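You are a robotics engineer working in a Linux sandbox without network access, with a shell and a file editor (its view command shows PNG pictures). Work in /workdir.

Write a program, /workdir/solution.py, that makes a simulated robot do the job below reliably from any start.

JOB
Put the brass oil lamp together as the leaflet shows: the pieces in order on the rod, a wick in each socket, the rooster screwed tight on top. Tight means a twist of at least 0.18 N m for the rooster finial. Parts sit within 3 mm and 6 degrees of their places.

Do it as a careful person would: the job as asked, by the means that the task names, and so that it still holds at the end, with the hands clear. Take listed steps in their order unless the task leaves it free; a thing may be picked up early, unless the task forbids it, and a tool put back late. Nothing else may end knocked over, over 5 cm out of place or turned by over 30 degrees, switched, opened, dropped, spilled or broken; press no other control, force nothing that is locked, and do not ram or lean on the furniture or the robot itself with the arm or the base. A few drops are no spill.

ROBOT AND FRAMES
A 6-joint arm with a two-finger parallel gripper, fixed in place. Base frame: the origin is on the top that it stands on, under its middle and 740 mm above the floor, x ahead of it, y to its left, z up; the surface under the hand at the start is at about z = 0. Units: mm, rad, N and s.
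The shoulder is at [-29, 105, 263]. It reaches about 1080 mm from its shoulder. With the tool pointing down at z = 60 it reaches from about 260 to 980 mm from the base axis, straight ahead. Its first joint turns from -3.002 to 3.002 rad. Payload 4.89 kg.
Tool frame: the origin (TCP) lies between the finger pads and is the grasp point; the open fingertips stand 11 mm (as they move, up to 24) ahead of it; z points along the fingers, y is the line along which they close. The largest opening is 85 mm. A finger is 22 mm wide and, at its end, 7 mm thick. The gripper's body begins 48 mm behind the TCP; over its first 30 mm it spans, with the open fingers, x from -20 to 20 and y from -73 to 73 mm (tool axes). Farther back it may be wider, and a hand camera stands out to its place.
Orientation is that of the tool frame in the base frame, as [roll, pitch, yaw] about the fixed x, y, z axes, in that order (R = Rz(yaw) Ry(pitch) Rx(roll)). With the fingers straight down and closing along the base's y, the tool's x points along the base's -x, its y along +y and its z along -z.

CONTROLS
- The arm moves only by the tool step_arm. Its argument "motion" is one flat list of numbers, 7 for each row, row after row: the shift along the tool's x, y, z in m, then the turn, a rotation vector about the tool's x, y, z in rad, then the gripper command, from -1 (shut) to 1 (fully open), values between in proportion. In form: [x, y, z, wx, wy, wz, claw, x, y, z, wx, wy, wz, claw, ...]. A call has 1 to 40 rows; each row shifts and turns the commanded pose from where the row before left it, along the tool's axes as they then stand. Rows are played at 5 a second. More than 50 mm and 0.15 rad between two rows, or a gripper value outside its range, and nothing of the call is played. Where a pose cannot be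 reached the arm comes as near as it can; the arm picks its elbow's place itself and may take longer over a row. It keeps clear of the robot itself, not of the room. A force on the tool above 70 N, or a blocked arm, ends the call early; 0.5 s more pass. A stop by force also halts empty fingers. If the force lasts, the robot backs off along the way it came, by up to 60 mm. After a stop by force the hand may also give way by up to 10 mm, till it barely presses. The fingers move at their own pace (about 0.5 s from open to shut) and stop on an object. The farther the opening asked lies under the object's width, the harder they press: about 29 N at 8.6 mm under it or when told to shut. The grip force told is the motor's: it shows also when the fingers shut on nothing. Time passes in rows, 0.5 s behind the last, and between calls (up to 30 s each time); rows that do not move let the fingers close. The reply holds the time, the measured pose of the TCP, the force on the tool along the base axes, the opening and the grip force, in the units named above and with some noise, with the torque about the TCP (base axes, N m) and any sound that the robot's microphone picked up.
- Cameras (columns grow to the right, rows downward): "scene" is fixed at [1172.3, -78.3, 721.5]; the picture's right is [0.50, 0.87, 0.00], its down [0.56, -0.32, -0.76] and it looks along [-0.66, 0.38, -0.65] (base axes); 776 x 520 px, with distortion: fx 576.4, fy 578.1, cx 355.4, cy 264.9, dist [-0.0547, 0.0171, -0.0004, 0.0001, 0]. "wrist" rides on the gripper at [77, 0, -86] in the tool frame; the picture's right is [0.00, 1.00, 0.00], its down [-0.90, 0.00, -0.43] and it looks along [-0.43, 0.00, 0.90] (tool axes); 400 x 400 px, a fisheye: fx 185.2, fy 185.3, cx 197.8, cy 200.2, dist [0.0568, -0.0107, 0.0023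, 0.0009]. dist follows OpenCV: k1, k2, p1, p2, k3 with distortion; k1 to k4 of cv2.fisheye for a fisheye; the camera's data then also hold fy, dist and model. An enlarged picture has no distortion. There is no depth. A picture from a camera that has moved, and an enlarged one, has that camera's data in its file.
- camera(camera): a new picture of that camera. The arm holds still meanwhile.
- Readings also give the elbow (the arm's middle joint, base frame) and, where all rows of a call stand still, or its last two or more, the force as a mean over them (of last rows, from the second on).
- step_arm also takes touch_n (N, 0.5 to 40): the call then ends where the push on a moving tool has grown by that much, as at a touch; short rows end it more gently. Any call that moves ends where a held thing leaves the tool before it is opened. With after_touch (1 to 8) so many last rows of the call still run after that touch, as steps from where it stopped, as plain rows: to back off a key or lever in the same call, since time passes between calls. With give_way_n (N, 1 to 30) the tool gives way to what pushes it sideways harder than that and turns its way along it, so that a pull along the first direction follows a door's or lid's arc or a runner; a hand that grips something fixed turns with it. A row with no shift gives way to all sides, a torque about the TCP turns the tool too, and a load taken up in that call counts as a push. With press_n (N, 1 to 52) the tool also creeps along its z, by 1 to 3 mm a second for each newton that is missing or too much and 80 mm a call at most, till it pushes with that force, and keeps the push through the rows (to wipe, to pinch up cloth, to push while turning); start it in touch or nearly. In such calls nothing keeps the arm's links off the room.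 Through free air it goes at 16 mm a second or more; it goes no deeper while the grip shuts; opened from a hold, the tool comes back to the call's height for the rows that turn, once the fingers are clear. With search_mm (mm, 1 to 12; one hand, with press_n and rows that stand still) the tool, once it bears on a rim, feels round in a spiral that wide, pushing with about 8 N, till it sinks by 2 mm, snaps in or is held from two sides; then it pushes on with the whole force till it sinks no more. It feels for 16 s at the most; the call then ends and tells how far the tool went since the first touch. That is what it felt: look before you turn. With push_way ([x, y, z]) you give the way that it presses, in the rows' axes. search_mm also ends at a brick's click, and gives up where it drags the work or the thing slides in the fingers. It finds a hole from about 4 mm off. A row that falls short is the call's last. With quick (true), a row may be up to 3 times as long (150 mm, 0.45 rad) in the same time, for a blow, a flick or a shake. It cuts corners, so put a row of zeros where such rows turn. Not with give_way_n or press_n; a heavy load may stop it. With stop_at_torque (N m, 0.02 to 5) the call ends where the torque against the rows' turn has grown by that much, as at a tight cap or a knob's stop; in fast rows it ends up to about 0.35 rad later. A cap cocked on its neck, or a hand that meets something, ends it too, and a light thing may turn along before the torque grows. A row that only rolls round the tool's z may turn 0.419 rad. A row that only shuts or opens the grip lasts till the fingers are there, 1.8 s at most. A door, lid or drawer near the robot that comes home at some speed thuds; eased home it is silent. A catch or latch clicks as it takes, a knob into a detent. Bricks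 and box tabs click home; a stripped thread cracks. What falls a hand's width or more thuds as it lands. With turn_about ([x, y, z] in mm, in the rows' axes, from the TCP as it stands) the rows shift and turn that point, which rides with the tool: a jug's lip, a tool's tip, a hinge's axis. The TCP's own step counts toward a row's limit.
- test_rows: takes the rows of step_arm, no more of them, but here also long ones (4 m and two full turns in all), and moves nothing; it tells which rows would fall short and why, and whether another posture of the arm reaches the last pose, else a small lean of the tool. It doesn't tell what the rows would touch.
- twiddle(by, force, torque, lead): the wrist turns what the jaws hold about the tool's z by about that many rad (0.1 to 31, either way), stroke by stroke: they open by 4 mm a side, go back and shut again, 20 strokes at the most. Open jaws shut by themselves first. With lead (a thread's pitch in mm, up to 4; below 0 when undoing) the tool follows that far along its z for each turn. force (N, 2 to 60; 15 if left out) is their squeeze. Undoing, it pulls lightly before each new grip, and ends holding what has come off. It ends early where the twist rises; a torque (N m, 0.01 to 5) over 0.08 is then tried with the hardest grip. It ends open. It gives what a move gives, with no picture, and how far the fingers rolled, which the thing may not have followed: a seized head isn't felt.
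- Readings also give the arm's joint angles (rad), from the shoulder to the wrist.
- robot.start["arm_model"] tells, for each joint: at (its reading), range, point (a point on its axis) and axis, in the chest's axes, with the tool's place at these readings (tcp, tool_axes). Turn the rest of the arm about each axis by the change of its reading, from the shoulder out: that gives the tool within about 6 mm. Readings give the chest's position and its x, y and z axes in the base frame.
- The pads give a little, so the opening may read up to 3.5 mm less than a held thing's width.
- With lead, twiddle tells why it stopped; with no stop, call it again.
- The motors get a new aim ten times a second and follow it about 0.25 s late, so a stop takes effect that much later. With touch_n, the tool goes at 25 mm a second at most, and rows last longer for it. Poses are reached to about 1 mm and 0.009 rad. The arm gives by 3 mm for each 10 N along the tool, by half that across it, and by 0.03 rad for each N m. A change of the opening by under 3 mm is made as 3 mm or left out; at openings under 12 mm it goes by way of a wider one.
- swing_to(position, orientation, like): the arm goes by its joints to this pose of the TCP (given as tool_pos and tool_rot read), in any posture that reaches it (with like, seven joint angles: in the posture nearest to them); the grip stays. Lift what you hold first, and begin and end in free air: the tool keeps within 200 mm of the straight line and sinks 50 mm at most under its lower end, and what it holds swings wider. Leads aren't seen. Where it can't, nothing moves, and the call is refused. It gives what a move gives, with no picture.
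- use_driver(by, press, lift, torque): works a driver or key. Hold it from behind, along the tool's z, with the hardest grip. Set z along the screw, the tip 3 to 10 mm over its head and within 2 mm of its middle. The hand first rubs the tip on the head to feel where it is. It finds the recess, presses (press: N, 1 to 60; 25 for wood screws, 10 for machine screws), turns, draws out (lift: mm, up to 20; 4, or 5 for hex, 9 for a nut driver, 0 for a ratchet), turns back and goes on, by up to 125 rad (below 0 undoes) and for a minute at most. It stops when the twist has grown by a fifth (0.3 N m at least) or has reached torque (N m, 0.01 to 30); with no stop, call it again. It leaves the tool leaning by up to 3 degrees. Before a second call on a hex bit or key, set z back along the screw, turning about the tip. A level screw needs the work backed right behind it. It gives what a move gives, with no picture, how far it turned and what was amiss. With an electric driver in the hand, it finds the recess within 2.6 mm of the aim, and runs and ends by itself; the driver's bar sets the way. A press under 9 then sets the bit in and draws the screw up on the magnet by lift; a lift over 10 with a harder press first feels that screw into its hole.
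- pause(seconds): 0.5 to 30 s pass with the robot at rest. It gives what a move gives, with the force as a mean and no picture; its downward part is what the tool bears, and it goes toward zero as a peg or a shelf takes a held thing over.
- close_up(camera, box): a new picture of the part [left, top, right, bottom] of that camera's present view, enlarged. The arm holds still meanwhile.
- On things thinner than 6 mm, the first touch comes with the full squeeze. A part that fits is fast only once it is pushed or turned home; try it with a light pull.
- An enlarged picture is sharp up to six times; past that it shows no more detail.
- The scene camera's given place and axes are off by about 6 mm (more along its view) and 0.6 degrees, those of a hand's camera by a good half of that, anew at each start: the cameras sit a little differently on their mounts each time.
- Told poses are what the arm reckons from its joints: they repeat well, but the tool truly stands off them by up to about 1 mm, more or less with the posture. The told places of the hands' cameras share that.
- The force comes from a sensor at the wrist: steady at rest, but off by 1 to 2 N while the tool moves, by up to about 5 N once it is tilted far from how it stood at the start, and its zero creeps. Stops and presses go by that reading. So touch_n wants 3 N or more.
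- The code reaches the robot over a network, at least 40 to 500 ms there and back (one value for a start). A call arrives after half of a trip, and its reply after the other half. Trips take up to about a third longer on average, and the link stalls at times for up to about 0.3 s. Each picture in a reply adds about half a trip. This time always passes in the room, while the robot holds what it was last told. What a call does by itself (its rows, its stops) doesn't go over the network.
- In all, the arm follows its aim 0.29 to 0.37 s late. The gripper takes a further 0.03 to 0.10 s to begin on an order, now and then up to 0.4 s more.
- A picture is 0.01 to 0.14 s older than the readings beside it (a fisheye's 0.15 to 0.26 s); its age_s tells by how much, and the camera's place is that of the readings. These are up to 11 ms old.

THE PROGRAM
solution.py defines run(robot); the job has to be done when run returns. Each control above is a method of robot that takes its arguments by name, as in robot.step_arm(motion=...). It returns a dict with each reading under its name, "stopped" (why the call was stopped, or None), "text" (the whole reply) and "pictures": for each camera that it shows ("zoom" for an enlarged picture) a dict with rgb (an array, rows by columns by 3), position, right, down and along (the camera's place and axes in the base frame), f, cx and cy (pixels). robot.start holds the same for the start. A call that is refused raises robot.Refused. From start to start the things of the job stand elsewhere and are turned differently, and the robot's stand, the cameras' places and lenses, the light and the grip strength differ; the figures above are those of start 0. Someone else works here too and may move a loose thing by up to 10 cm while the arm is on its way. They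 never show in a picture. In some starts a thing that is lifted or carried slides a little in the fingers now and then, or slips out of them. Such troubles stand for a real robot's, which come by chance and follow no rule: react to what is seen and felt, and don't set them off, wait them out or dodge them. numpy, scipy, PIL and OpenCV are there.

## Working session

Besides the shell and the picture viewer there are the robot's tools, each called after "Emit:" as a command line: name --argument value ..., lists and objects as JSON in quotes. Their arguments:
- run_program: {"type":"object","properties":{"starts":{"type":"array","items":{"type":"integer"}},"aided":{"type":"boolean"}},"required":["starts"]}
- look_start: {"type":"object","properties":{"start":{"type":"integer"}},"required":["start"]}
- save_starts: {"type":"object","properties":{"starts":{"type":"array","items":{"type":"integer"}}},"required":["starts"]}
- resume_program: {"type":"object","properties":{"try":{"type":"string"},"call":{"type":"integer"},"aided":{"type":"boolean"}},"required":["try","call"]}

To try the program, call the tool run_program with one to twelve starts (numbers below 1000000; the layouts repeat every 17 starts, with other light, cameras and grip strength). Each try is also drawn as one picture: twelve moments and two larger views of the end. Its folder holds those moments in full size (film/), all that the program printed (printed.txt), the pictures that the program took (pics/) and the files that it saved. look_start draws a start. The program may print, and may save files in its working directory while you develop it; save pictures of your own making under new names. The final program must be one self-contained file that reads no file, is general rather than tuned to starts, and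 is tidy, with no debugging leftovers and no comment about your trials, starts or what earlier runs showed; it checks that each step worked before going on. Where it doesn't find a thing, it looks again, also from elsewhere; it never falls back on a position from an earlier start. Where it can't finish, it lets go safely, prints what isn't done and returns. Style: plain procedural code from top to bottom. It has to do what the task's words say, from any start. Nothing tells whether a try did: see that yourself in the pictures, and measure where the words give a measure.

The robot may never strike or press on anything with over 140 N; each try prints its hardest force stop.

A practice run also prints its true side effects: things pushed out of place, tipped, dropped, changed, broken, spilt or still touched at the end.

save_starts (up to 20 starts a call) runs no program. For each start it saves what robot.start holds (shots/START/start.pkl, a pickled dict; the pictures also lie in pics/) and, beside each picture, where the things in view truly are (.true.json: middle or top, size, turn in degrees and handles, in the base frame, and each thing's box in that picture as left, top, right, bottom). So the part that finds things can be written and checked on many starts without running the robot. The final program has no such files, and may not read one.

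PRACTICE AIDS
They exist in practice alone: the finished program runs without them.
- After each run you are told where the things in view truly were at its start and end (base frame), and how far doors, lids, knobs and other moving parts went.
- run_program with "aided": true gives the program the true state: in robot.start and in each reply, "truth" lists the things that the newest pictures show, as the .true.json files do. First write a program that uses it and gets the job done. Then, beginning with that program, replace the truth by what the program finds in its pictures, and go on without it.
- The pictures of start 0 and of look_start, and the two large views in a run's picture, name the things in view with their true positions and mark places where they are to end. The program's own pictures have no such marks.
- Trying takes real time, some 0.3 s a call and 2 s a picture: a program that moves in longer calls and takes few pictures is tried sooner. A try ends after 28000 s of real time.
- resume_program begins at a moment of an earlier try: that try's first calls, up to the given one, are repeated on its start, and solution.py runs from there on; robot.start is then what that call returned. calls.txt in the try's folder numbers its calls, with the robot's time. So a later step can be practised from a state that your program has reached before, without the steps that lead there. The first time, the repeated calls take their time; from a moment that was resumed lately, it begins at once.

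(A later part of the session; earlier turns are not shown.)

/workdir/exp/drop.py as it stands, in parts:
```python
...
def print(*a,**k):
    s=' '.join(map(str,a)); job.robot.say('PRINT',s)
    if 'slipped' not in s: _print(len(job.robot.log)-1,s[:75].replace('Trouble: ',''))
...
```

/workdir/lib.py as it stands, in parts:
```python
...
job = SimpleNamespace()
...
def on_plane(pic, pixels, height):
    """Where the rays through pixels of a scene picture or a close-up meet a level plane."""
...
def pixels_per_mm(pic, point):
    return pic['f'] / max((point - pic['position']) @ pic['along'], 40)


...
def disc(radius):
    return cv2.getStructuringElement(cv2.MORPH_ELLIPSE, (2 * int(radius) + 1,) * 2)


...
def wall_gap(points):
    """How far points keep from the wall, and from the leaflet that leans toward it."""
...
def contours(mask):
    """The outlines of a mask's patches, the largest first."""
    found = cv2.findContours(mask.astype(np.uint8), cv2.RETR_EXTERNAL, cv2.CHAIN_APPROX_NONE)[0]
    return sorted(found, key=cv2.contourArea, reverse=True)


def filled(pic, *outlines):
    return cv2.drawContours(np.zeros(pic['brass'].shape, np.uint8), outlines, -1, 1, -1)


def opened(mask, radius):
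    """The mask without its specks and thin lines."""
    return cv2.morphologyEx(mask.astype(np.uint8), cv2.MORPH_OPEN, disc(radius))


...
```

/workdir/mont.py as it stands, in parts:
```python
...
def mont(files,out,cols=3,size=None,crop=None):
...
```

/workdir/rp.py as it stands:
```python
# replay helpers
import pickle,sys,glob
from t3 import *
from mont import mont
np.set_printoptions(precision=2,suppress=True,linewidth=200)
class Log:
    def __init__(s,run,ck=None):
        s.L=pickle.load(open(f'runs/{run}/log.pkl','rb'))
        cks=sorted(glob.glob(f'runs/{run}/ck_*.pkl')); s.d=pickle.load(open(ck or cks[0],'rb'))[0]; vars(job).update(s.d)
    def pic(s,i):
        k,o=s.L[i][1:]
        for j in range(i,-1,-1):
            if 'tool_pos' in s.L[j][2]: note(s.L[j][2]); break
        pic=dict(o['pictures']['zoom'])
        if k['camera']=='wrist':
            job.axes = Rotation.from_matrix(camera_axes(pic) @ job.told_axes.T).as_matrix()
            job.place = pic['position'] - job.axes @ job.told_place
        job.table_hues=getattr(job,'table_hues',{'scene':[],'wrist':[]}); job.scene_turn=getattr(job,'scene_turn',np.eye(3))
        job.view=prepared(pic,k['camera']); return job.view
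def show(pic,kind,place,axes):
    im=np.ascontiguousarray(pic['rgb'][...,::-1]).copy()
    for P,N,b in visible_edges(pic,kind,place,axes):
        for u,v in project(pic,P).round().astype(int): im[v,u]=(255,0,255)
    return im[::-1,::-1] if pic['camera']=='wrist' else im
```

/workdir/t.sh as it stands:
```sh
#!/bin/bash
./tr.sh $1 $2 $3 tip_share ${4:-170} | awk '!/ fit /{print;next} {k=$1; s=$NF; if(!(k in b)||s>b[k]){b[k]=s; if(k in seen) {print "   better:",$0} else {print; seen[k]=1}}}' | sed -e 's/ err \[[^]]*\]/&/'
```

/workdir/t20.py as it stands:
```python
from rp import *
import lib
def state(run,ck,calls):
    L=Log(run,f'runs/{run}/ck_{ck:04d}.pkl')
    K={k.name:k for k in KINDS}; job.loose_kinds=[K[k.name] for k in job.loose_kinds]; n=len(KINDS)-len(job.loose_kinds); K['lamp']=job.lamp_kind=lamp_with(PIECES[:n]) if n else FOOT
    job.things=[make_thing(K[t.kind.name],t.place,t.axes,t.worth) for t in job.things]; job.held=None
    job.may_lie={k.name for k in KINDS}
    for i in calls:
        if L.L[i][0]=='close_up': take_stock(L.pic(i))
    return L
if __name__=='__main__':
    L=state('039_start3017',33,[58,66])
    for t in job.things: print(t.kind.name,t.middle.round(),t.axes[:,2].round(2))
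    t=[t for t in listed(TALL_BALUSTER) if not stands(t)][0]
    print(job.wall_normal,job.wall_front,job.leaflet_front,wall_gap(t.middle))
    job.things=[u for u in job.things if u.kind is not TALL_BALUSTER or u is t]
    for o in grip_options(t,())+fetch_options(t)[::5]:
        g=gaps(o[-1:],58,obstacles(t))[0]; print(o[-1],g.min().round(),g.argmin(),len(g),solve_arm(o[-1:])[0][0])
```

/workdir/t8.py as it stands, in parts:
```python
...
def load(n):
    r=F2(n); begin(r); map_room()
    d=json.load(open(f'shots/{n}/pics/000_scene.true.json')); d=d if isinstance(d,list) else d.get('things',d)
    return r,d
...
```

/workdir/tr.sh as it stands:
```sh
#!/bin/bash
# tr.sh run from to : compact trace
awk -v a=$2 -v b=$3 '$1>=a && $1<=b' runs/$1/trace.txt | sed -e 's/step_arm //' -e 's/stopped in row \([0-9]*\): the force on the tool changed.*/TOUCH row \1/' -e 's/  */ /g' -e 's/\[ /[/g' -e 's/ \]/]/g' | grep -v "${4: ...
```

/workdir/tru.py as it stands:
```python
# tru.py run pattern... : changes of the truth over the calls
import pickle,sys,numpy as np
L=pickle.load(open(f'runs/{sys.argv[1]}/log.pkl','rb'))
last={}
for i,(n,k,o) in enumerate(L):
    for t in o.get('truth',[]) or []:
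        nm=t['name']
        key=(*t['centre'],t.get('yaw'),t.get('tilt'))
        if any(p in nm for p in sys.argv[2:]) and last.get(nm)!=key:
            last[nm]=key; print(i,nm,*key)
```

View /workdir/runs/039_start3017/film/03_85s.png

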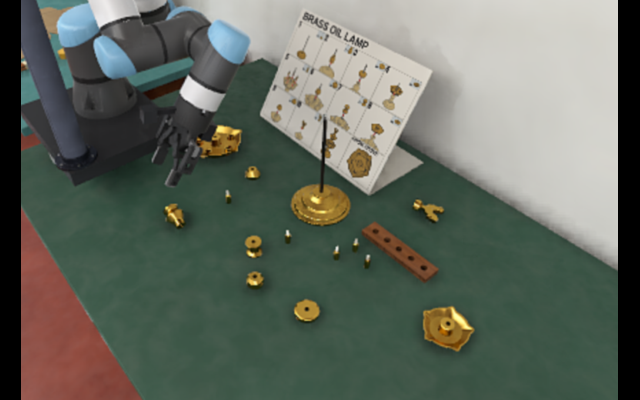

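```bash
cd /workdir && for d in runs/0{14,2[2-9],3[0-5]}_*; do [ -f $d/printed.txt ] && grep -H "slipped\|shifted\|does not sit" $d/printed.txt; done | sed -e 's/runs\///' -e 's/\/printed.txt//' | cut -c1-110; ls -d runs/0{2[2-9],3[0-5]}_* | wc -l; cat slips.py
```

```text
023_start2:381 Trouble: the rooster has slipped out of the fingers.
023_start2:523 Trouble: the rooster does not sit in the fingers as it should.
025_start15:29 Trouble: the tall baluster has slipped out of the fingers.
025_start2:404 Trouble: the rooster has slipped out of the fingers.
025_start8:341 Trouble: the cone bead has slipped out of the fingers.
025_start9:275 Trouble: the waisted baluster has slipped out of the fingers.
025_start9:315 Trouble: the waisted baluster has slipped out of the fingers.
029_start1007:293 Trouble: the waisted baluster does not sit in the fingers as it should.
029_start1007:373 Trouble: the cone bead has slipped out of the fingers.
029_start1007:403 Trouble: the cone bead has slipped out of the fingers.
029_start1007:448 Trouble: the cone bead has slipped out of the fingers.
029_start1013:52 Trouble: the tall baluster has slipped out of the fingers.
029_start1013:80 Trouble: the tall baluster has slipped out of the fingers.
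029_start1013:456 Trouble: the wick does not sit in the fingers as it should.
029_start1013:677 Trouble: the cone bead has slipped out of the fingers.
029_start1016:293 Trouble: the ball bead has slipped out of the fingers.
029_start1016:433 Trouble: the cone bead has slipped out of the fingers.
029_start1016:911 Trouble: the cone bead has slipped out of the fingers.
029_start1016:971 Trouble: the cone bead has slipped out of the fingers.
029_start1016:1117 Trouble: the cone bead has slipped out of the fingers.
029_start1019:374 Trouble: the cone bead has slipped out of the fingers.
031_start1011:342 Trouble: the small dish has slipped out of the fingers.
032_start1012:45 Trouble: the tall baluster has slipped out of the fingers.
032_start1012:73 Trouble: the tall baluster has slipped out of the fingers.
032_start1012:368 Trouble: the waisted baluster does not sit in the fingers as it should.
032_start1012:419 Trouble: the small dish has slipped out of the fingers.
032_start1031:491 Trouble: the cone bead has slipped out of the fingers.
032_start1031:832 Trouble: the cone bead has slipped out of the fingers.
033_start1026:257 Trouble: the ball bead has slipped out of the fingers.
033_start1031:372 Trouble: the cone bead has slipped out of the fingers.
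033_start1034:462 Trouble: the rooster has shifted between the fingers.
033_start1036:76 Trouble: the flat collar has slipped out of the fingers.
034_start2010:Trouble: the rooster has slipped out of the fingers.
034_start2010:Trouble: the rooster has shifted between the fingers.
034_start2014:Trouble: the rooster has slipped out of the fingers.
034_start2016:Trouble: the rooster has shifted between the fingers.
035_start2020:Trouble: the rooster has shifted between the fingers.
035_start2021:Trouble: the large dish does not sit in the fingers as it should.
035_start2021:Trouble: the large dish has slipped out of the fingers.
035_start30008:Trouble: the rooster has slipped out of the fingers.
035_start30009:Trouble: the rooster has slipped out of the fingers.
035_start30011:Trouble: the waisted baluster has slipped out of the fingers.
89
import sys,glob,pickle,numpy as np,re
for run in sorted(sum([glob.glob(f'runs/{a}_*') for a in sys.argv[1:]],[])):
    try: L=pickle.load(open(run+'/log.pkl','rb'))
    except Exception: continue
    T=open(run+'/trace.txt').read().split('\n')
    for j,l in enumerate(T):
        m=re.match(r'(\d+) PRINT Trouble: the (.*) (has slipped|does not sit)',l)
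        if m:
            i=int(m[1]); key=m[2].split()[0] if m[2]!='flat collar' else 'collar'
            g=max(k for k in range(j) if 'grip<grasp' in T[k]); gi=int(T[g].split()[0])
            tg=L[gi][2]['time_s']; 
            ii=max(k for k in range(i+1) if 'tool_pos' in L[k][2]); o=L[ii][2]
            who=[x for x in T if x.startswith(f'{ii} step_arm')][0].split()[2]
            land=None; foot=None
            for k in range(len(L)):
                for t in L[k][2].get('truth',[]) or []:
                    if 'foot' in t['name'] and k<=i: foot=t['centre']
                    if key in t['name'] and i<k<=i+6 and key!='wick': land=t
            print(run[5:],i,m[2],m[3],'dt',round(o['time_s']-tg,1),who,'at',np.round(o['tool_pos']),'w0',L[gi][2]['gripper_width'],'ff',L[gi][2]['finger_force'],'land',land and (land['centre'],land['tilt'],round(np.hypot(land['centre'][0]-foot[0],land['centre'][1]-foot[1]))))
```

```bash
cd /workdir && R=039_start3016; python3 tru.py $R "wick" | awk '$1>=230 && $1<=610' | head -80
```

```text
230 lamp wick 671.0 128.0 18.0 155.0 0
230 lamp wick 916.0 258.0 18.0 -4.0 0
230 lamp wick 632.0 273.0 123.0 16.0 0
230 lamp wick 701.0 155.0 18.0 -89.0 0
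230 lamp wick 823.0 142.0 18.0 88.0 0
231 lamp wick 671.0 128.0 18.0 155.0 0
231 lamp wick 916.0 258.0 18.0 -4.0 0
231 lamp wick 632.0 273.0 123.0 16.0 0
231 lamp wick 701.0 155.0 18.0 -89.0 0
231 lamp wick 823.0 142.0 18.0 88.0 0
232 lamp wick 671.0 128.0 18.0 155.0 0
232 lamp wick 916.0 258.0 18.0 -4.0 0
232 lamp wick 632.0 273.0 123.0 16.0 0
232 lamp wick 701.0 155.0 18.0 -89.0 0
232 lamp wick 823.0 142.0 18.0 88.0 0
233 lamp wick 671.0 128.0 18.0 155.0 0
233 lamp wick 916.0 258.0 18.0 -4.0 0
233 lamp wick 632.0 273.0 123.0 16.0 0
233 lamp wick 701.0 155.0 18.0 -89.0 0
233 lamp wick 823.0 142.0 18.0 88.0 0
234 lamp wick 671.0 128.0 18.0 155.0 0
234 lamp wick 916.0 258.0 18.0 -4.0 0
234 lamp wick 632.0 273.0 123.0 16.0 0
234 lamp wick 701.0 155.0 18.0 -89.0 0
234 lamp wick 823.0 142.0 18.0 88.0 0
235 lamp wick 671.0 128.0 18.0 155.0 0
235 lamp wick 916.0 258.0 18.0 -4.0 0
235 lamp wick 632.0 273.0 123.0 16.0 0
235 lamp wick 701.0 155.0 18.0 -89.0 0
235 lamp wick 823.0 142.0 18.0 88.0 0
236 lamp wick 671.0 128.0 18.0 155.0 0
236 lamp wick 916.0 258.0 18.0 -4.0 0
236 lamp wick 632.0 273.0 123.0 16.0 0
236 lamp wick 701.0 155.0 18.0 -89.0 0
236 lamp wick 823.0 142.0 18.0 88.0 0
237 lamp wick 671.0 128.0 18.0 155.0 0
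237 lamp wick 916.0 258.0 18.0 -4.0 0
237 lamp wick 632.0 273.0 123.0 16.0 0
237 lamp wick 701.0 155.0 18.0 -89.0 0
237 lamp wick 823.0 142.0 18.0 88.0 0
238 lamp wick 671.0 128.0 18.0 155.0 0
238 lamp wick 916.0 258.0 18.0 -4.0 0
238 lamp wick 632.0 273.0 123.0 16.0 0
238 lamp wick 701.0 155.0 18.0 -89.0 0
238 lamp wick 823.0 142.0 18.0 88.0 0
239 lamp wick 671.0 128.0 18.0 155.0 0
239 lamp wick 916.0 258.0 18.0 -4.0 0
239 lamp wick 632.0 273.0 123.0 16.0 0
239 lamp wick 701.0 155.0 18.0 -89.0 0
239 lamp wick 823.0 142.0 18.0 88.0 0
240 lamp wick 671.0 128.0 18.0 155.0 0
240 lamp wick 916.0 258.0 18.0 -4.0 0
240 lamp wick 632.0 273.0 123.0 16.0 0
240 lamp wick 701.0 155.0 18.0 -89.0 0
240 lamp wick 823.0 142.0 18.0 88.0 0
241 lamp wick 671.0 128.0 18.0 155.0 0
241 lamp wick 916.0 258.0 18.0 -4.0 0
241 lamp wick 632.0 273.0 123.0 16.0 0
241 lamp wick 701.0 155.0 18.0 -89.0 0
241 lamp wick 823.0 142.0 18.0 88.0 0
242 lamp wick 671.0 129.0 18.0 156.0 0
242 lamp wick 916.0 258.0 18.0 -4.0 0
242 lamp wick 632.0 273.0 123.0 16.0 0
242 lamp wick 701.0 155.0 18.0 -89.0 0
242 lamp wick 823.0 142.0 18.0 88.0 0
243 lamp wick 671.0 128.0 40.0 156.0 0
243 lamp wick 916.0 258.0 18.0 -4.0 0
243 lamp wick 632.0 273.0 123.0 16.0 0
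243 lamp wick 701.0 155.0 18.0 -89.0 0
243 lamp wick 823.0 142.0 18.0 88.0 0
244 lamp wick 671.0 128.0 40.0 156.0 0
244 lamp wick 916.0 258.0 18.0 -4.0 0
244 lamp wick 632.0 273.0 123.0 16.0 0
244 lamp wick 701.0 155.0 18.0 -89.0 0
244 lamp wick 823.0 142.0 18.0 88.0 0
245 lamp wick 648.0 142.0 6.0 -126.0 90
245 lamp wick 916.0 258.0 18.0 -4.0 0
245 lamp wick 632.0 273.0 123.0 16.0 0
245 lamp wick 701.0 155.0 18.0 -89.0 0
245 lamp wick 823.0 142.0 18.0 88.0 0Traceback (most recent call last):
  File "/workdir/tru.py", line 10, in <module>
    last[nm]=key; print(i,nm,*key)
                  ~~~~~^^^^^^^^^^^
BrokenPipeError: [Errno 32] Broken pipe
```

```bash
cd /workdir && python3 - <<'E'
import pickle,numpy as np
L=pickle.load(open('runs/039_start3016/log.pkl','rb'))
seen=[]
for i,(n,k,o) in enumerate(L):
    for t in o.get('truth',[]) or []:
        if t['name']=='lamp wick' and t['centre'][2]>100 and i>300:
            key=(*t['centre'],t['tilt'])
            if all(np.abs(np.array(key)-s).max()>2.5 for s in seen): seen.append(np.array(key)); print(i,key)
E
./t.sh 039_start3016 150 166 | cut -c1-170; cat runs/039_start3013/printed.txt; cat runs/039_start3020/printed.txt; cat runs/039_start3009/printed.txt | cut -c1-100
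```

```text
301 (632.0, 273.0, 123.0, 0)
307 (589.0, 297.0, 243.0, 0)
309 (590.0, 301.0, 192.0, 0)
311 (589.0, 298.0, 149.0, 0)
312 (589.0, 297.0, 141.0, 0)
313 (589.0, 297.0, 137.0, 0)
315 (590.0, 298.0, 122.0, 1)
373 (552.0, 270.0, 241.0, 0)
375 (552.0, 270.0, 191.0, 1)
377 (552.0, 267.0, 148.0, 1)
378 (553.0, 265.0, 141.0, 1)
379 (553.0, 265.0, 137.0, 1)
380 (552.0, 264.0, 134.0, 1)
381 (552.0, 265.0, 123.0, 1)
397 (572.0, 219.0, 242.0, 1)
399 (572.0, 219.0, 192.0, 0)
401 (573.0, 221.0, 148.0, 0)
402 (572.0, 220.0, 142.0, 0)
403 (573.0, 219.0, 136.0, 0)
405 (572.0, 220.0, 123.0, 0)
460 (622.0, 223.0, 242.0, 0)
462 (622.0, 223.0, 192.0, 0)
464 (620.0, 223.0, 150.0, 0)
465 (621.0, 224.0, 141.0, 0)
466 (621.0, 224.0, 138.0, 0)
467 (621.0, 224.0, 135.0, 0)
468 (621.0, 224.0, 123.0, 0)
536 (589.0, 289.0, 123.0, 54)
150 rec scene ball bead [386.6 -1.6 13.] 0.89
151 rec scene wick [519.4 91.6 11.6] 0.91
152 rec scene wick [700.6 156.1 11.6] 0.81
152 rec scene wick [670.5 129.8 11.6] 0.84
153 travel<inspect t 271.1 n 22 [255.6 284.8 150.3] err [-1. -1.3 -1.1] F [1. 0.9 -1.] T [-0.15 0.1 -0.07] w 42.1 
154 rec wrist large dish [262. 280.2 14.7] 0.8
154 rec wrist cone bead [452.4 307.2 9.3] 0.87
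154 rec wrist rooster [573.4 462.4 12.7] 0.44
154 rec wrist ball bead [391. -8.8 13.] 0.84
155 travel<go_down_to t 274.0 n 3 [254.2 282.4 150.4] err [-0.7 -0.4 -1.] F [1.4 0.4 -0.8] T [-0.13 0.14 -0.07] w 42.1 
156 go_down_to<grasp t 278.6 n 5 [253.7 281.9 65.7] err [-1.2 -0.9 -0.7] F [1.3 0.3 -0.4] T [-0.1 0.13 -0.02] w 42.1 
157 settle<go_down_to t 280.5 n 3 [253.9 282. 46.2] err [-1. -0.8 -1.2] F [1.2 0.4 -0.8] T [-0.14 0.06 -0.05] w 42.1 
158 settle<go_down_to t 282.0 n 3 [255.5 282.6 38.8] err [-0.4 -0.9 -1.] F [1.2 0.4 -0.6] T [-0.11 0.11 -0.03] w 42.1 
159 settle<go_down_to t 283.4 n 3 [254.5 283.1 33.8] err [-0.8 -0.4 -1.] F [1.1 0.2 -0.6] T [-0.08 0.13 -0.02] w 42.1 
160 settle<go_down_to t 284.7 n 3 [255.4 282.5 31.9] err [-0.2 -0.6 -0.5] F [1.1 0.5 -0.5] T [-0.16 0.1 -0.07] w 42.1 
161 fit check_place<grasp large dish [262.09 279.73 -0.07] d [0.1 -0.45 -0.07] turn [0. 0. -0.6] share 0.27
   better: 161 fit check_place<grasp large dish [261.23 280.63 0.22] d [-0.75 0.45 0.22] turn [0. 0. -0.8] share 0.3
162 grasp<pick_up t 286.8 n 3 [253.7 283.4 30.5] err [-0.7 -0.4 -1.4] F [1. 0.4 -0.9] T [-0.13 0.04 -0.03] w 42.1 
163 grip<grasp t 288.3 n 2 [253.8 282.9 31.] err [-0.6 -0.9 -0.9] F [1.5 0.4 -0.2] T [-0.17 0.12 -0.08] w 0.0 
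164 grip<grasp t 289.7 n 2 [253.8 282.9 31.] err [-0.6 -0.9 -0.9] F [1.5 0.7 -0.8] T [-0.18 0.12 -0.09] w 42.1 
164 PRINT Trouble: the fingers closed to 0 mm on the large dish.
165 recover<attempt t 293.3 n 8 [253.5 282.9 91.1] err [-0.9 -0.9 -0.8] F [1.1 0.4 -1.2] T [-0.14 0.04 -0.05] w 42.1 
166 travel<park t 299.3 n 24 [337.1 -258.9 399.2] err [-1.6 -0.6 -0.8] F [-0.2 -0.2 -0.2] T [-0.01 0.08 0.] w 42.1 
508 the hand camera does not find the small dish.
551 the hand camera does not find the small dish.
594 the hand camera does not find the small dish.
637 the hand camera does not find the small dish.
781 the rooster does not sit in the fingers as it should.
DONE; drops 5
404 no ball bead is to be seen.
DONE; drops 5
416 the hand has no room to take the ball bead.
425 the hand has no room to take the ball bead.
434 the hand has no room to take the ball bead.
443 the hand has no room to take the ball bead.
452 the hand has no room to take the ball bead.
461 the hand has no room to take the ball bead.
470 the hand has no room to take the ball bead.
472 Not done: put the ball bead on the rod; put the waisted baluster on the rod
```

```bash
cd /workdir && python3 slips.py 023 025 029 031 032 033 2>&1 | cut -c1-200; for r in 034_start2010 034_start2014 035_start30008 035_start30009 035_start30011; do ls runs/$r | head -20 | tr '\n' ' '; echo; done; grep -n "stopped\|left" runs/034_start2010/calls.txt | head -20
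```

```text
023_start2 381 rooster has slipped dt 1.5 grasp<pick_up at [493. 219.  50.] w0 26.1 ff 21.9 land ([498.0, 218.0, 10.0], 99, 137)
023_start2 523 rooster does not sit dt 60.4 put_down<recover at [476. 238.  90.] w0 9.9 ff 21.3 land ([451.0, 261.0, 10.0], 99, 90)
025_start15 29 tall baluster has slipped dt 1.3 grasp<pick_up at [ 105. -394.   84.] w0 21.1 ff 22.7 land ([96.0, -395.0, 24.0], 0, 224)
025_start2 404 rooster has slipped dt 4.0 travel<start_rooster at [551. 235. 200.] w0 9.9 ff 21.8 land ([494.0, 238.0, 10.0], 99, 116)
025_start8 341 cone bead has slipped dt 1.4 grasp<pick_up at [ 250. -361.   48.] w0 33.9 ff 39.5 land ([230.0, -378.0, 10.0], 0, 178)
025_start9 275 waisted baluster has slipped dt 3.7 travel<thread_on at [680.  43. 126.] w0 29.6 ff 40.7 land ([747.0, -25.0, 15.0], 90, 453)
025_start9 315 waisted baluster has slipped dt 1.8 grasp<pick_up at [743. -31.  52.] w0 29.6 ff 41.1 land ([728.0, -39.0, 15.0], 90, 457)
029_start1007 293 waisted baluster does not sit dt 2.3 grasp<pick_up at [ 868. -231.   48.] w0 30.8 ff 44.3 land ([720.0, -358.0, 16.0], 0, 205)
029_start1007 373 cone bead has slipped dt 1.2 grasp<pick_up at [572. -64.  48.] w0 34.0 ff 45.0 land ([601.0, -67.0, 10.0], 0, 117)
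029_start1007 403 cone bead has slipped dt 1.3 grasp<pick_up at [598. -72.  49.] w0 33.2 ff 44.5 land ([601.0, -68.0, 10.0], 0, 116)
029_start1007 448 cone bead has slipped dt 1.4 grasp<pick_up at [ 400. -192.   49.] w0 33.7 ff 44.8 land ([400.0, -200.0, 10.0], 0, 214)
029_start1013 52 tall baluster has slipped dt 3.4 travel<thread_on at [803.  22. 174.] w0 21.1 ff 37.2 land ([817.0, 60.0, 24.0], 0, 240)
029_start1013 80 tall baluster has slipped dt 3.3 travel<thread_on at [801.  18. 183.] w0 22.2 ff 36.3 land ([806.0, -2.0, 17.0], 107, 177)
029_start1013 456 wick does not sit dt 1.7 grasp<pick_up at [ 551. -184.   49.] w0 12.1 ff 36.5 land None
029_start1013 677 cone bead has slipped dt 3.4 travel<thread_on at [800. -66. 167.] w0 35.9 ff 36.8 land ([797.0, -74.0, 10.0], 0, 105)
029_start1016 293 ball bead has slipped dt 5.2 travel<thread_on at [270. 409. 246.] w0 31.5 ff 44.0 land ([204.0, 414.0, 13.0], 0, 80)
029_start1016 433 cone bead has slipped dt 4.6 travel<thread_on at [-61. 383. 148.] w0 33.2 ff 44.7 land ([-117.0, 421.0, 10.0], 180, 344)
029_start1016 911 cone bead has slipped dt 1.6 grasp<pick_up at [295. 309.  51.] w0 33.6 ff 44.5 land ([291.0, 323.0, 10.0], 180, 187)
029_start1016 971 cone bead has slipped dt 1.2 grasp<pick_up at [334. 264.  49.] w0 34.0 ff 44.2 land None
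029_start1016 1117 cone bead has slipped dt 1.9 grasp<pick_up at [298. 268.  52.] w0 33.2 ff 45.0 land ([290.0, 277.0, 10.0], 180, 230)
029_start1019 374 cone bead has slipped dt 1.1 grasp<pick_up at [166. 304.  47.] w0 34.1 ff 33.5 land ([184.0, 303.0, 10.0], 0, 282)
031_start1011 342 small dish has slipped dt 4.7 travel<thread_on at [ 262. -885.  119.] w0 23.2 ff 33.7 land ([244.0, -922.0, 12.0], 0, 465)
032_start1012 45 tall baluster has slipped dt 4.3 send<travel at [477. 189. 190.] w0 22.8 ff 28.9 land ([511.0, 164.0, 17.0], 107, 204)
032_start1012 73 tall baluster has slipped dt 4.6 send<travel at [466. 205. 103.] w0 38.8 ff 28.6 land ([460.0, 167.0, 24.0], 0, 210)
032_start1012 368 waisted baluster does not sit dt 2.0 send<move_by at [693. -11.  48.] w0 29.6 ff 28.7 land ([678.0, 1.0, 16.0], 0, 399)
032_start1012 419 small dish has slipped dt 1.7 send<move_by at [826. 284.  54.] w0 24.8 ff 28.9 land ([832.0, 288.0, 12.0], 0, 320)
032_start1031 491 cone bead has slipped dt 65.0 send<travel at [438.  58. 348.] w0 33.2 ff 39.7 land ([444.0, 15.0, 10.0], 0, 283)
032_start1031 832 cone bead has slipped dt 113.3 send<travel at [468. 367. 158.] w0 33.2 ff 39.8 land ([459.0, 351.0, 10.0], 0, 153)
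033_start1026 257 ball bead has slipped dt 2.4 grasp<pick_up at [245. 441.  51.] w0 33.1 ff 38.5 land ([240.0, 450.0, 13.0], 0, 129)
033_start1031 372 cone bead has slipped dt 4.1 travel<thread_on at [510. 275. 200.] w0 35.2 ff 39.3 land ([505.0, 402.0, 10.0], 0, 234)
033_start1036 76 flat collar has slipped dt 4.8 travel<thread_on at [453. 450. 159.] w0 45.5 ff 30.7 land ([464.0, 453.0, 7.0], 0, 265)
calls.txt film film.png pics printed.txt solution.py 
calls.txt film film.png pics printed.txt solution.py 
calls.txt film film.png pics printed.txt solution.py 
calls.txt film film.png pics printed.txt solution.py 
calls.txt film film.png pics printed.txt solution.py 
```

```bash
cd /workdir && R=039_start3013; grep -E "PRINT|FORCED|CHECKPOINT" runs/$R/trace.txt | tail -22; python3 tru.py $R "small oil" | tail -12; ./t.sh $R 440 530 | grep -v "wick\|share" | cut -c1-120 | head -90
```

```text
324 CHECKPOINT set_wick 4
348 CHECKPOINT mount ball bead
361 FORCED DROP ball bead [ 561. -230.  286.    3.    1.]
363 PRINT Trouble: the ball bead has slipped out of the fingers.
404 CHECKPOINT mount waisted baluster
435 CHECKPOINT keep_wick 0
438 CHECKPOINT keep_wick 1
441 CHECKPOINT keep_wick 2
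444 CHECKPOINT keep_wick 3
447 CHECKPOINT keep_wick 4
450 CHECKPOINT mount small dish
462 FORCED DROP small dish [ 732. -272.  277.    3.    1.]
464 PRINT Trouble: the small dish has slipped out of the fingers.
508 PRINT Trouble: the hand camera does not find the small dish.
551 PRINT Trouble: the hand camera does not find the small dish.
594 PRINT Trouble: the hand camera does not find the small dish.
637 PRINT Trouble: the hand camera does not find the small dish.
695 CHECKPOINT mount cone bead
725 CHECKPOINT start_rooster 
738 FORCED DROP rooster [ 836. -242.  100.    3.   -0.]
740 PRINT Trouble: the rooster has slipped out of the fingers.
781 PRINT Trouble: the rooster does not sit in the fingers as it should.
676 small oil dish 767.0 -323.0 36.0 82.0 5
678 small oil dish 613.0 -183.0 293.0 170.0 0
680 small oil dish 592.0 -208.0 263.0 170.0 0
682 small oil dish 634.0 -160.0 263.0 170.0 0
685 small oil dish 613.0 -182.0 269.0 170.0 0
686 small oil dish 613.0 -181.0 261.0 170.0 0
687 small oil dish 612.0 -181.0 256.0 170.0 0
688 small oil dish 613.0 -180.0 253.0 170.0 0
689 small oil dish 612.0 -181.0 240.0 170.0 1
690 small oil dish 612.0 -182.0 203.0 170.0 1
691 small oil dish 612.0 -182.0 198.0 170.0 1
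692 small oil dish 612.0 -182.0 198.0 170.0 0
442 travel<face t 810.5 n 13 [549.1 -156.6 217.8] err [0.1 -0. 0.4] F [1.1 0.9 0.1] T [-0.09 0.26 -0.09] w 85.0 
445 travel<face t 814.2 n 10 [559.9 -231.7 217.4] err [0.1 -0.6 -0.] F [-0.2 1.3 -0.3] T [-0.19 -0.01 -0.08] w 85.0 
448 travel<face t 818.5 n 13 [640. -249.9 217.6] err [0.3 0. 0.2] F [-1.2 0.8 0.8] T [-0.16 -0.13 -0.06] w 85.0 
450 CHECKPOINT mount small dish
451 travel<inspect t 824.8 n 23 [857.2 -512.9 151.1] err [0.7 0.5 -0.3] F [0.9 -0. -0.] T [-0.01 0.14 -0.08] w 42.5 
452 rec wrist small dish [864.2 -514.9 11.7] 0.93
453 travel<go_down_to t 826.8 n 3 [858.9 -510.6 151.] err [1.2 0.6 -0.4] F [0.7 0.2 -0.2] T [0.06 0.11 -0.03] w 42.5 
454 go_down_to<grasp t 831.4 n 5 [858.7 -510.5 65.4] err [1. 0.7 -1.] F [1.6 0.6 0.5] T [0.02 0.3 -0.11] w 42.5 
455 settle<go_down_to t 833.5 n 3 [858.9 -510.2 46.9] err [1.2 1. -0.5] F [0.8 0.2 0.1] T [0.03 0.15 -0.04] w 42.5 
456 settle<go_down_to t 835.1 n 3 [857. -511.3 38.5] err [0.5 0.8 -0.6] F [1.2 -0. 0.] T [0.07 0.17 -0.02] w 42.5 
457 settle<go_down_to t 836.6 n 3 [857.9 -511.3 33.5] err [0.7 0.6 -0.9] F [0.8 0.3 -0.1] T [0.01 0.1 -0.02] w 42.5 
458 settle<go_down_to t 838.0 n 3 [858. -511.5 31.5] err [1. 0.2 -0.8] F [0.7 0.1 -0.2] T [0.02 0.08 -0.01] w 42.5 
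460 grip<grasp t 839.9 n 2 [857.9 -511.5 31.6] err [0.9 0.2 -0.7] F [0.4 0.4 -0.1] T [-0.03 0.11 -0.06] w 25.0 
461 grasp<pick_up t 841.8 n 5 [858.1 -511.1 53.5] err [1.1 0.6 -0.8] F [1.1 0.3 -2.4] T [0.02 0.1 -0.04] w 25.0 
462 FORCED DROP small dish [732. -272. 277. 3. 1.]
463 hack<travel t 845.8 n 13 [716.4 -251.2 294.] err [-140.6 260.5 239.7] F [2.1 0. -0.7] T [0.05 0.23 -0.01] w 34.3 ['h
464 hack<travel t 847.2 n 2 [716.4 -251.4 293.9] err [-140.6 260.3 239.6] F [2. -0.2 -0.6] T [0.07 0.22 0.01] w 0.0 
464 PRINT Trouble: the small dish has slipped out of the fingers.
465 grip<recover t 848.7 n 2 [716.4 -251.4 293.9] err [0.7 0.1 -0.4] F [2. -0.2 -0.6] T [0.06 0.21 0.] w 36.7 
466 recover<attempt t 851.4 n 6 [716.2 -251.5 330.1] err [0.5 -0. -0.3] F [1.2 0.5 -0.6] T [-0.04 0.13 -0.06] w 36.7 
467 travel<park t 855.3 n 15 [438.8 39.3 400.6] err [0.8 -0.1 0.6] F [-0.9 0.6 -0.2] T [0. -0.01 -0.01] w 36.7 
469 rec scene small dish [761.8 -322.2 14.4] 0.78
469 rec scene rooster [906.5 -121.2 12.7] 0.66
470 rec scene rooster [906.5 -121.3 12.7] 0.68
472 travel<inspect t 864.8 n 25 [766. -317.7 154.] err [0.5 0.1 -0.7] F [-1.1 -0.1 0.6] T [0.1 -0.2 0.06] w 42.1 
474 travel<park t 871.0 n 25 [439.5 38.9 400.6] err [1.5 -0.5 0.6] F [-0.9 0.4 -0.4] T [0.01 -0.02 -0.01] w 42.1 
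476 rec scene small dish [761.8 -322.2 14.4] 0.76
476 rec scene rooster [906.5 -121.3 12.7] 0.63
477 rec scene rooster [906.5 -121.3 12.7] 0.67
479 travel<inspect t 880.3 n 25 [765.9 -317.9 153.5] err [0.4 -0.1 -1.2] F [-1.6 -0.3 0.] T [0.08 -0.22 0.08] w 42.1 
481 travel<park t 886.5 n 25 [438.7 39.3 400.5] err [0.7 -0.1 0.5] F [-0.5 0.6 0.2] T [-0.02 0.01 -0.01] w 42.1 
483 rec scene small dish [761.8 -322.2 14.4] 0.77
483 rec scene rooster [906.4 -121.4 12.7] 0.59
484 rec scene rooster [906.5 -121.2 12.7] 0.64
486 travel<inspect t 896.0 n 25 [765.9 -317.2 152.7] err [0.4 0.6 -2.] F [-1.2 -0.4 0.6] T [0.16 -0.22 0.05] w 42.1 
488 travel<park t 902.2 n 25 [439.2 38.8 400.9] err [1.2 -0.6 0.9] F [-1.3 0.5 -0.2] T [-0.04 -0.13 -0.03] w 42.1 
490 rec scene small dish [761.8 -322.2 14.4] 0.77
490 rec scene rooster [906.4 -121.3 12.7] 0.66
491 rec scene rooster [906.5 -121.3 12.7] 0.68
493 travel<inspect t 911.3 n 25 [765.5 -316.7 151.9] err [0. 1.1 -2.8] F [-1. -0.5 0.8] T [0.21 -0.18 0.01] w 42.1 
495 travel<park t 917.5 n 25 [439. 37.2 403.5] err [1. -2.2 3.5] F [-1.3 1.2 0.] T [-0.13 -0.09 -0.01] w 42.1 
497 rec scene small dish [761.7 -322. 14.4] 0.77
498 rec scene rooster [906.5 -121.3 12.7] 0.67
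500 travel<inspect t 926.2 n 25 [764.4 -316. 151.2] err [-1. 1.7 -3.5] F [-1.2 -0.5 0.5] T [0.12 -0.22 0.07] w 42.1 
502 travel<park t 932.4 n 25 [439.1 37.7 403.2] err [1.1 -1.7 3.2] F [-1.2 0.4 0.4] T [-0.03 -0.04 -0.01] w 42.1 
504 rec scene small dish [761.8 -322.2 14.4] 0.77
504 rec scene rooster [906.5 -121.2 12.7] 0.63
505 rec scene rooster [906.5 -121.1 12.7] 0.62
507 travel<inspect t 941.6 n 25 [764.4 -315.9 150.6] err [-1.1 1.9 -4.1] F [-0.9 -0.5 0.4] T [0.11 -0.16 0.05] w 42.1 
508 PRINT Trouble: the hand camera does not find the small dish.
509 recover<attempt t 945.5 n 9 [764.6 -315.6 210.6] err [0.2 0.3 0.] F [-1.6 0.2 0.4] T [0.01 -0.21 0.09] w 42.1 
510 travel<park t 951.0 n 23 [439.3 37.5 404.4] err [1.3 -1.9 4.4] F [-0.7 0.7 0.] T [-0.02 0.01 -0.01] w 42.1 
512 rec scene small dish [761.7 -322.1 14.4] 0.78
513 rec scene rooster [906.5 -121.3 12.7] 0.66
515 travel<inspect t 959.5 n 25 [763.9 -315.6 150.3] err [-1.5 2.1 -4.4] F [-1.4 -0.5 0.4] T [0.13 -0.18 0.05] w 42.1 
517 travel<park t 965.7 n 25 [439. 37.9 403.9] err [1. -1.5 3.9] F [-0.9 0.4 0.1] T [0.08 -0.03 -0.02] w 42.1 
519 rec scene small dish [761.8 -322.2 14.4] 0.77
519 rec scene rooster [906.5 -121.3 12.7] 0.63
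520 rec scene rooster [906.5 -121.3 12.7] 0.64
522 travel<inspect t 974.6 n 25 [764.3 -316.2 150.8] err [-1.2 1.6 -3.9] F [-1.8 -0.6 0.7] T [0.18 -0.31 0.09] w 42.1 
524 travel<park t 980.9 n 25 [438.8 37.8 403.2] err [0.8 -1.6 3.2] F [-0.8 0.9 0.3] T [-0.03 -0.04 -0.02] w 42.1 
526 rec scene small dish [761.8 -322.2 14.4] 0.77
526 rec scene rooster [906.5 -121.3 12.7] 0.64
527 rec scene rooster [906.5 -121.1 12.7] 0.66
529 travel<inspect t 990.0 n 25 [764.6 -315.8 150.9] err [-0.9 2. -3.8] F [-1.5 -0.5 0.6] T [0.18 -0.28 0.06] w 42.1 
```

```bash
cd /workdir && cat > t21.py <<'E'
from t20 import *
L=state('039_start3013',450,[469])
ims=[]
for i in (469,473):
    p=L.pic(i); ims+= [p['rgb'][...,::-1], np.dstack([p['wood'],p['bare'],p['brass']]).astype('u1')*255]
    print([ (t['name'],t['centre'],t['tilt']) for t in L.L[i][2]['truth'] if 'small' in t['name']])
print(job.table_hues['wrist'][-3:])
mont([np.ascontiguousarray(i) for i in ims],'v/a.png',2,(520,400))
E
python3 t21.py
```

```text
[('small oil dish', [766.0, -321.0, 14.0], 5)]
[('small oil dish', [766.0, -321.0, 14.0], 5)]
[[np.float32(-0.27910876), np.float32(-0.14619112)], [np.float32(-0.2681365), np.float32(-0.13923454)], [np.float32(-0.20046377), np.float32(-0.11443305)]]
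```

View /workdir/v/a.png

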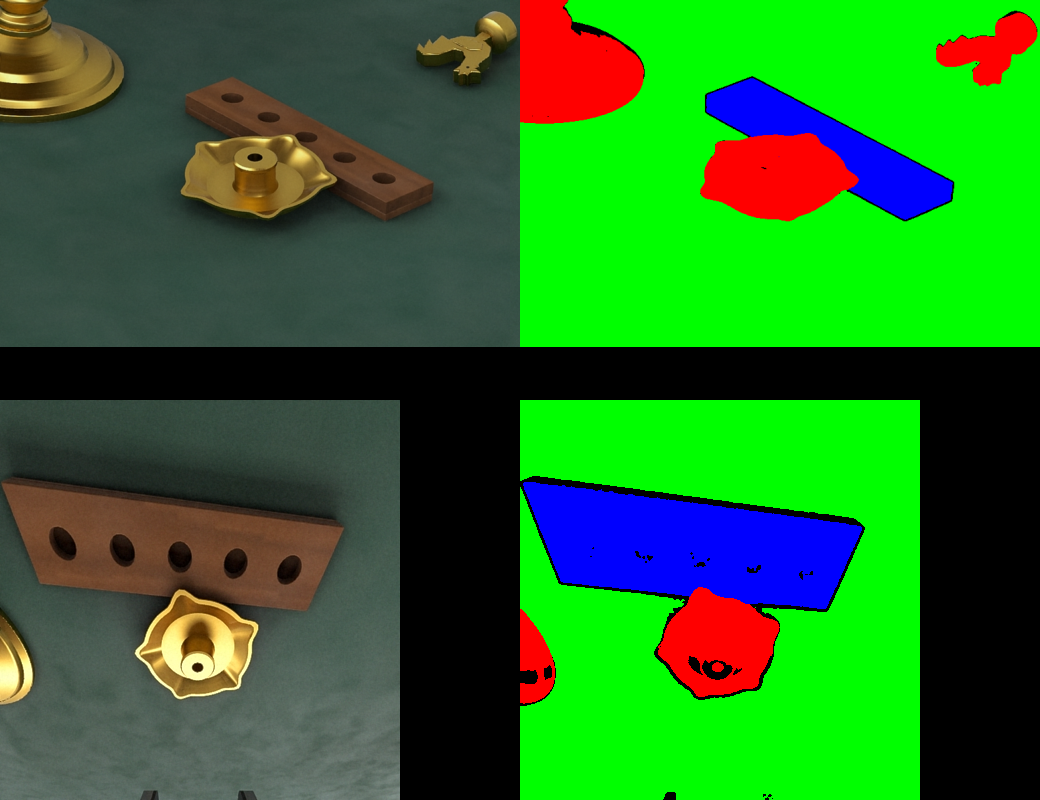

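```bash
cd /workdir && cat ed.py && cat >> t21.py <<'E'
p=L.pic(473)
for c in contours(opened(p['brass'],2))[:2]:
    m=on_plane(p,c[:,0].mean(0),12); s=pixels_per_mm(p,m)
    for k in (2,3,4,5):
        a=(cv2.dilate(filled(p,c),disc(2+k*s))>0)&~(p['brass']|p['wood']); print(m.round(),round(s,2),k,p['bare'][a].mean().round(2),wall_gap(m))
E
python3 t21.py; R=039_start3019;  grep -E "PRINT|FORCED|CHECKPOINT" runs/$R/trace.txt | cut -c1-100| tail -14; ./t.sh $R 40 75 | grep -v "share" | cut -c1-120 | head -60
```

```text
def sub(f,a,b):
    s=open('/workdir/src/'+f).read(); assert s.count(a)==1,(f,a,s.count(a))
    open('/workdir/src/'+f,'w').write(s.replace(a,b))
[('small oil dish', [766.0, -321.0, 14.0], 5)]
[('small oil dish', [766.0, -321.0, 14.0], 5)]
[[np.float32(-0.27910876), np.float32(-0.14619112)], [np.float32(-0.2681365), np.float32(-0.13923454)], [np.float32(-0.20046377), np.float32(-0.11443305)]]
[ 772. -314.   12.] 1.33 2 0.2 314.5349426269531
[ 772. -314.   12.] 1.33 3 0.39 314.5349426269531
[ 772. -314.   12.] 1.33 4 0.47 314.5349426269531
[ 772. -314.   12.] 1.33 5 0.51 314.5349426269531
[ 646. -230.   12.] 1.24 2 0.57 198.93798828125
[ 646. -230.   12.] 1.24 3 0.61 198.93798828125
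[ 646. -230.   12.] 1.24 4 0.64 198.93798828125
[ 646. -230.   12.] 1.24 5 0.71 198.93798828125
0 CHECKPOINT look_round 
29 CHECKPOINT make_room 
37 CHECKPOINT mount tall baluster
50 FORCED DROP tall baluster [788. -45. 312.   3.   1.]
52 PRINT Trouble: the tall baluster has slipped out of the fingers.
66 PRINT Trouble: the hand has no room to drag it.
69 PRINT Trouble: the hand has no room to drag it.
72 PRINT Trouble: the hand has no room to drag it.
75 PRINT Trouble: the hand has no room to drag it.
78 PRINT Trouble: the hand has no room to drag it.
81 PRINT Trouble: the hand has no room to drag it.
84 PRINT Trouble: the hand has no room to drag it.
86 PRINT Not done: put the tall baluster on the rod; put the flat collar on the rod; put the large d
40 travel<go_down_to t 72.1 n 3 [808. 59.9 180.7] err [0.4 -1.4 -1.3] F [0.4 0.1 1.1] T [0. 0.09 0.03] w 39.2 
41 go_down_to<grasp t 76.6 n 5 [808. 59.9 96.3] err [0.4 -1.4 -0.7] F [0.1 0.4 1.5] T [-0.08 0.08 -0.01] w 39.2 
42 settle<go_down_to t 78.5 n 3 [807.8 59.9 76.8] err [0.2 -1.4 -1.2] F [0.2 0.1 1.8] T [-0.1 0.14 0.] w 39.2 
43 settle<go_down_to t 79.9 n 3 [807.5 61.4 69.5] err [-0. -1.2 -0.9] F [0.5 0.2 1.4] T [-0.07 0.15 0.02] w 39.2 
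44 settle<go_down_to t 81.2 n 3 [807.4 61.3 64.4] err [-0.3 -1.2 -1.] F [0.4 0.2 1.5] T [-0.08 0.12 0.01] w 39.2 
45 settle<go_down_to t 82.6 n 3 [807.2 61.3 62.4] err [-0.7 -1.1 -0.6] F [0.5 0.2 1.5] T [-0.05 0.12 0.01] w 39.2 
47 grasp<pick_up t 84.2 n 3 [808.8 61.2 61.2] err [-0.2 -1.6 -1.4] F [0.4 0.4 1.4] T [-0.1 0.1 -0.01] w 39.2 
48 grip<grasp t 85.6 n 2 [808.8 61.2 61.4] err [-0.2 -1.6 -1.2] F [0.6 0.4 1.7] T [-0.11 0.12 -0.04] w 21.1 
49 grasp<pick_up t 87.3 n 5 [808.9 61.7 83.7] err [-0.1 -1.1 -0.9] F [0.5 0.2 -1.8] T [-0.03 0.11 0.01] w 21.1 
50 FORCED DROP tall baluster [788. -45. 312. 3. 1.]
51 hack<travel t 90.8 n 9 [784. -60.5 340.7] err [-25. -123.3 256.1] F [0.4 0.5 0.3] T [-0.08 0.04 -0.04] w 30.0 ['heard
52 hack<travel t 92.1 n 2 [784.2 -60.7 341.8] err [-24.8 -123.5 257.2] F [0.5 0.4 0.5] T [-0.08 0.06 -0.03] w 0.0 
52 PRINT Trouble: the tall baluster has slipped out of the fingers.
53 grip<recover t 93.4 n 2 [784.2 -60.7 341.8] err [0.3 -1.1 -0.4] F [0.5 0.4 0.6] T [-0.05 0.06 -0.01] w 32.8 
54 recover<attempt t 94.7 n 3 [784.2 -60.7 341.8] err [0.3 -1.1 -0.4] F [0.5 0.4 0.6] T [-0.04 0.05 -0.01] w 32.8 
55 travel<park t 97.7 n 11 [568.4 109.4 399.4] err [0.3 -1.1 -0.6] F [-0.5 0.2 0.1] T [0.03 0.02 0.01] w 32.8 
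57 rec scene lamp [771.5 -178.8 22.3] 0.92
57 rec scene cone bead [790.5 -72. 9.3] 0.84
57 rec scene none [827. -14. 12.]
57 rec scene wick [851.6 -45. 11.6] 0.89
58 rec scene large dish [556.7 -86.4 14.7] 0.77
58 rec scene tall baluster [654. 10.9 20.] 0.67
58 rec scene ball bead [625.7 44. 13.] 0.6
59 rec scene small dish [1070.6 -187.8 11.7] 0.96
60 rec scene flat collar [1065. -27.4 6.5] 0.86
61 rec scene tall baluster [653.9 10.8 20.] 0.61
61 rec scene ball bead [625.6 44. 13.] 0.61
62 rec scene rooster [877.9 215. 12.7] 0.71
63 rec scene waisted baluster [970.9 -165. 15.9] 0.82
64 rec scene cone bead [790.5 -72. 9.3] 0.86
64 rec scene none [829. -12. 12.]
64 rec scene wick [905.7 53.8 11.6] 0.87
64 rec scene wick [930.6 20. 11.6] 0.81
64 rec scene wick [851.5 -45. 11.6] 0.88
64 rec scene wick [765.3 25.6 11.6] 0.95
65 travel<inspect t 111.8 n 13 [649.2 18.4 143.3] err [0.1 -0.8 -0.9] F [0.2 0.4 0.5] T [-0.11 -0.03 0.01] w 72.8 
66 rec wrist tall baluster [652.8 14.1 20.] 0.73
66 rec wrist ball bead [625.4 45.8 13.] 0.79
66 rec wrist cone bead [791.7 -71.5 9.3] 0.87
66 rec wrist wick [766.6 27.2 11.6] 0.95
66 rec wrist none [828. -2. 12.]
66 PRINT Trouble: the hand has no room to drag it.
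67 recover<attempt t 116.7 n 9 [649. 18.4 203.9] err [-0.1 -0.8 -0.3] F [0. 0.4 -0.] T [-0.09 -0.03 -0.01] w 72.8 
68 travel<inspect t 118.7 n 4 [646.5 20.2 143.5] err [-0. -1.3 -0.7] F [0.6 0.1 0.6] T [-0.04 0.06 0.02] w 72.8 
69 rec wrist tall baluster [652.9 14.2 20.] 0.71
69 rec wrist ball bead [626. 46. 13.] 0.77
69 rec wrist cone bead [791.8 -71.3 9.3] 0.86
69 PRINT Trouble: the hand has no room to drag it.
70 recover<attempt t 123.4 n 9 [647. 20.3 203.5] err [0.5 -1.2 -0.7] F [-0.3 0.4 -0.2] T [-0.06 -0.02 0.] w 72.8 
71 travel<inspect t 125.3 n 4 [646.4 20.3 143.4] err [-0.3 -1.3 -0.8] F [0.3 0.5 0.3] T [-0.07 -0.02 0.02] w 72.8 
72 rec wrist tall baluster [652.8 14.1 20.] 0.7
72 rec wrist ball bead [625.9 46. 13.] 0.78
72 rec wrist cone bead [791.9 -71.4 9.3] 0.87
72 PRINT Trouble: the hand has no room to drag it.
73 recover<attempt t 130.1 n 9 [646.9 19.9 203.8] err [0.2 -1.7 -0.4] F [-0.5 0.4 -0.1] T [-0.07 -0.05 -0.01] w 72.8 
74 travel<inspect t 132.1 n 4 [646.8 20.2 143.8] err [0.2 -1.3 -0.4] F [0.1 0.1 -0.] T [0. -0.04 0.01] w 72.8 
75 rec wrist tall baluster [653. 14.1 20.] 0.67
75 rec wrist ball bead [625.9 46. 13.] 0.77
75 rec wrist cone bead [791.9 -71.4 9.3] 0.89
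75 rec wrist wick [766.8 27.2 11.6] 0.33
```

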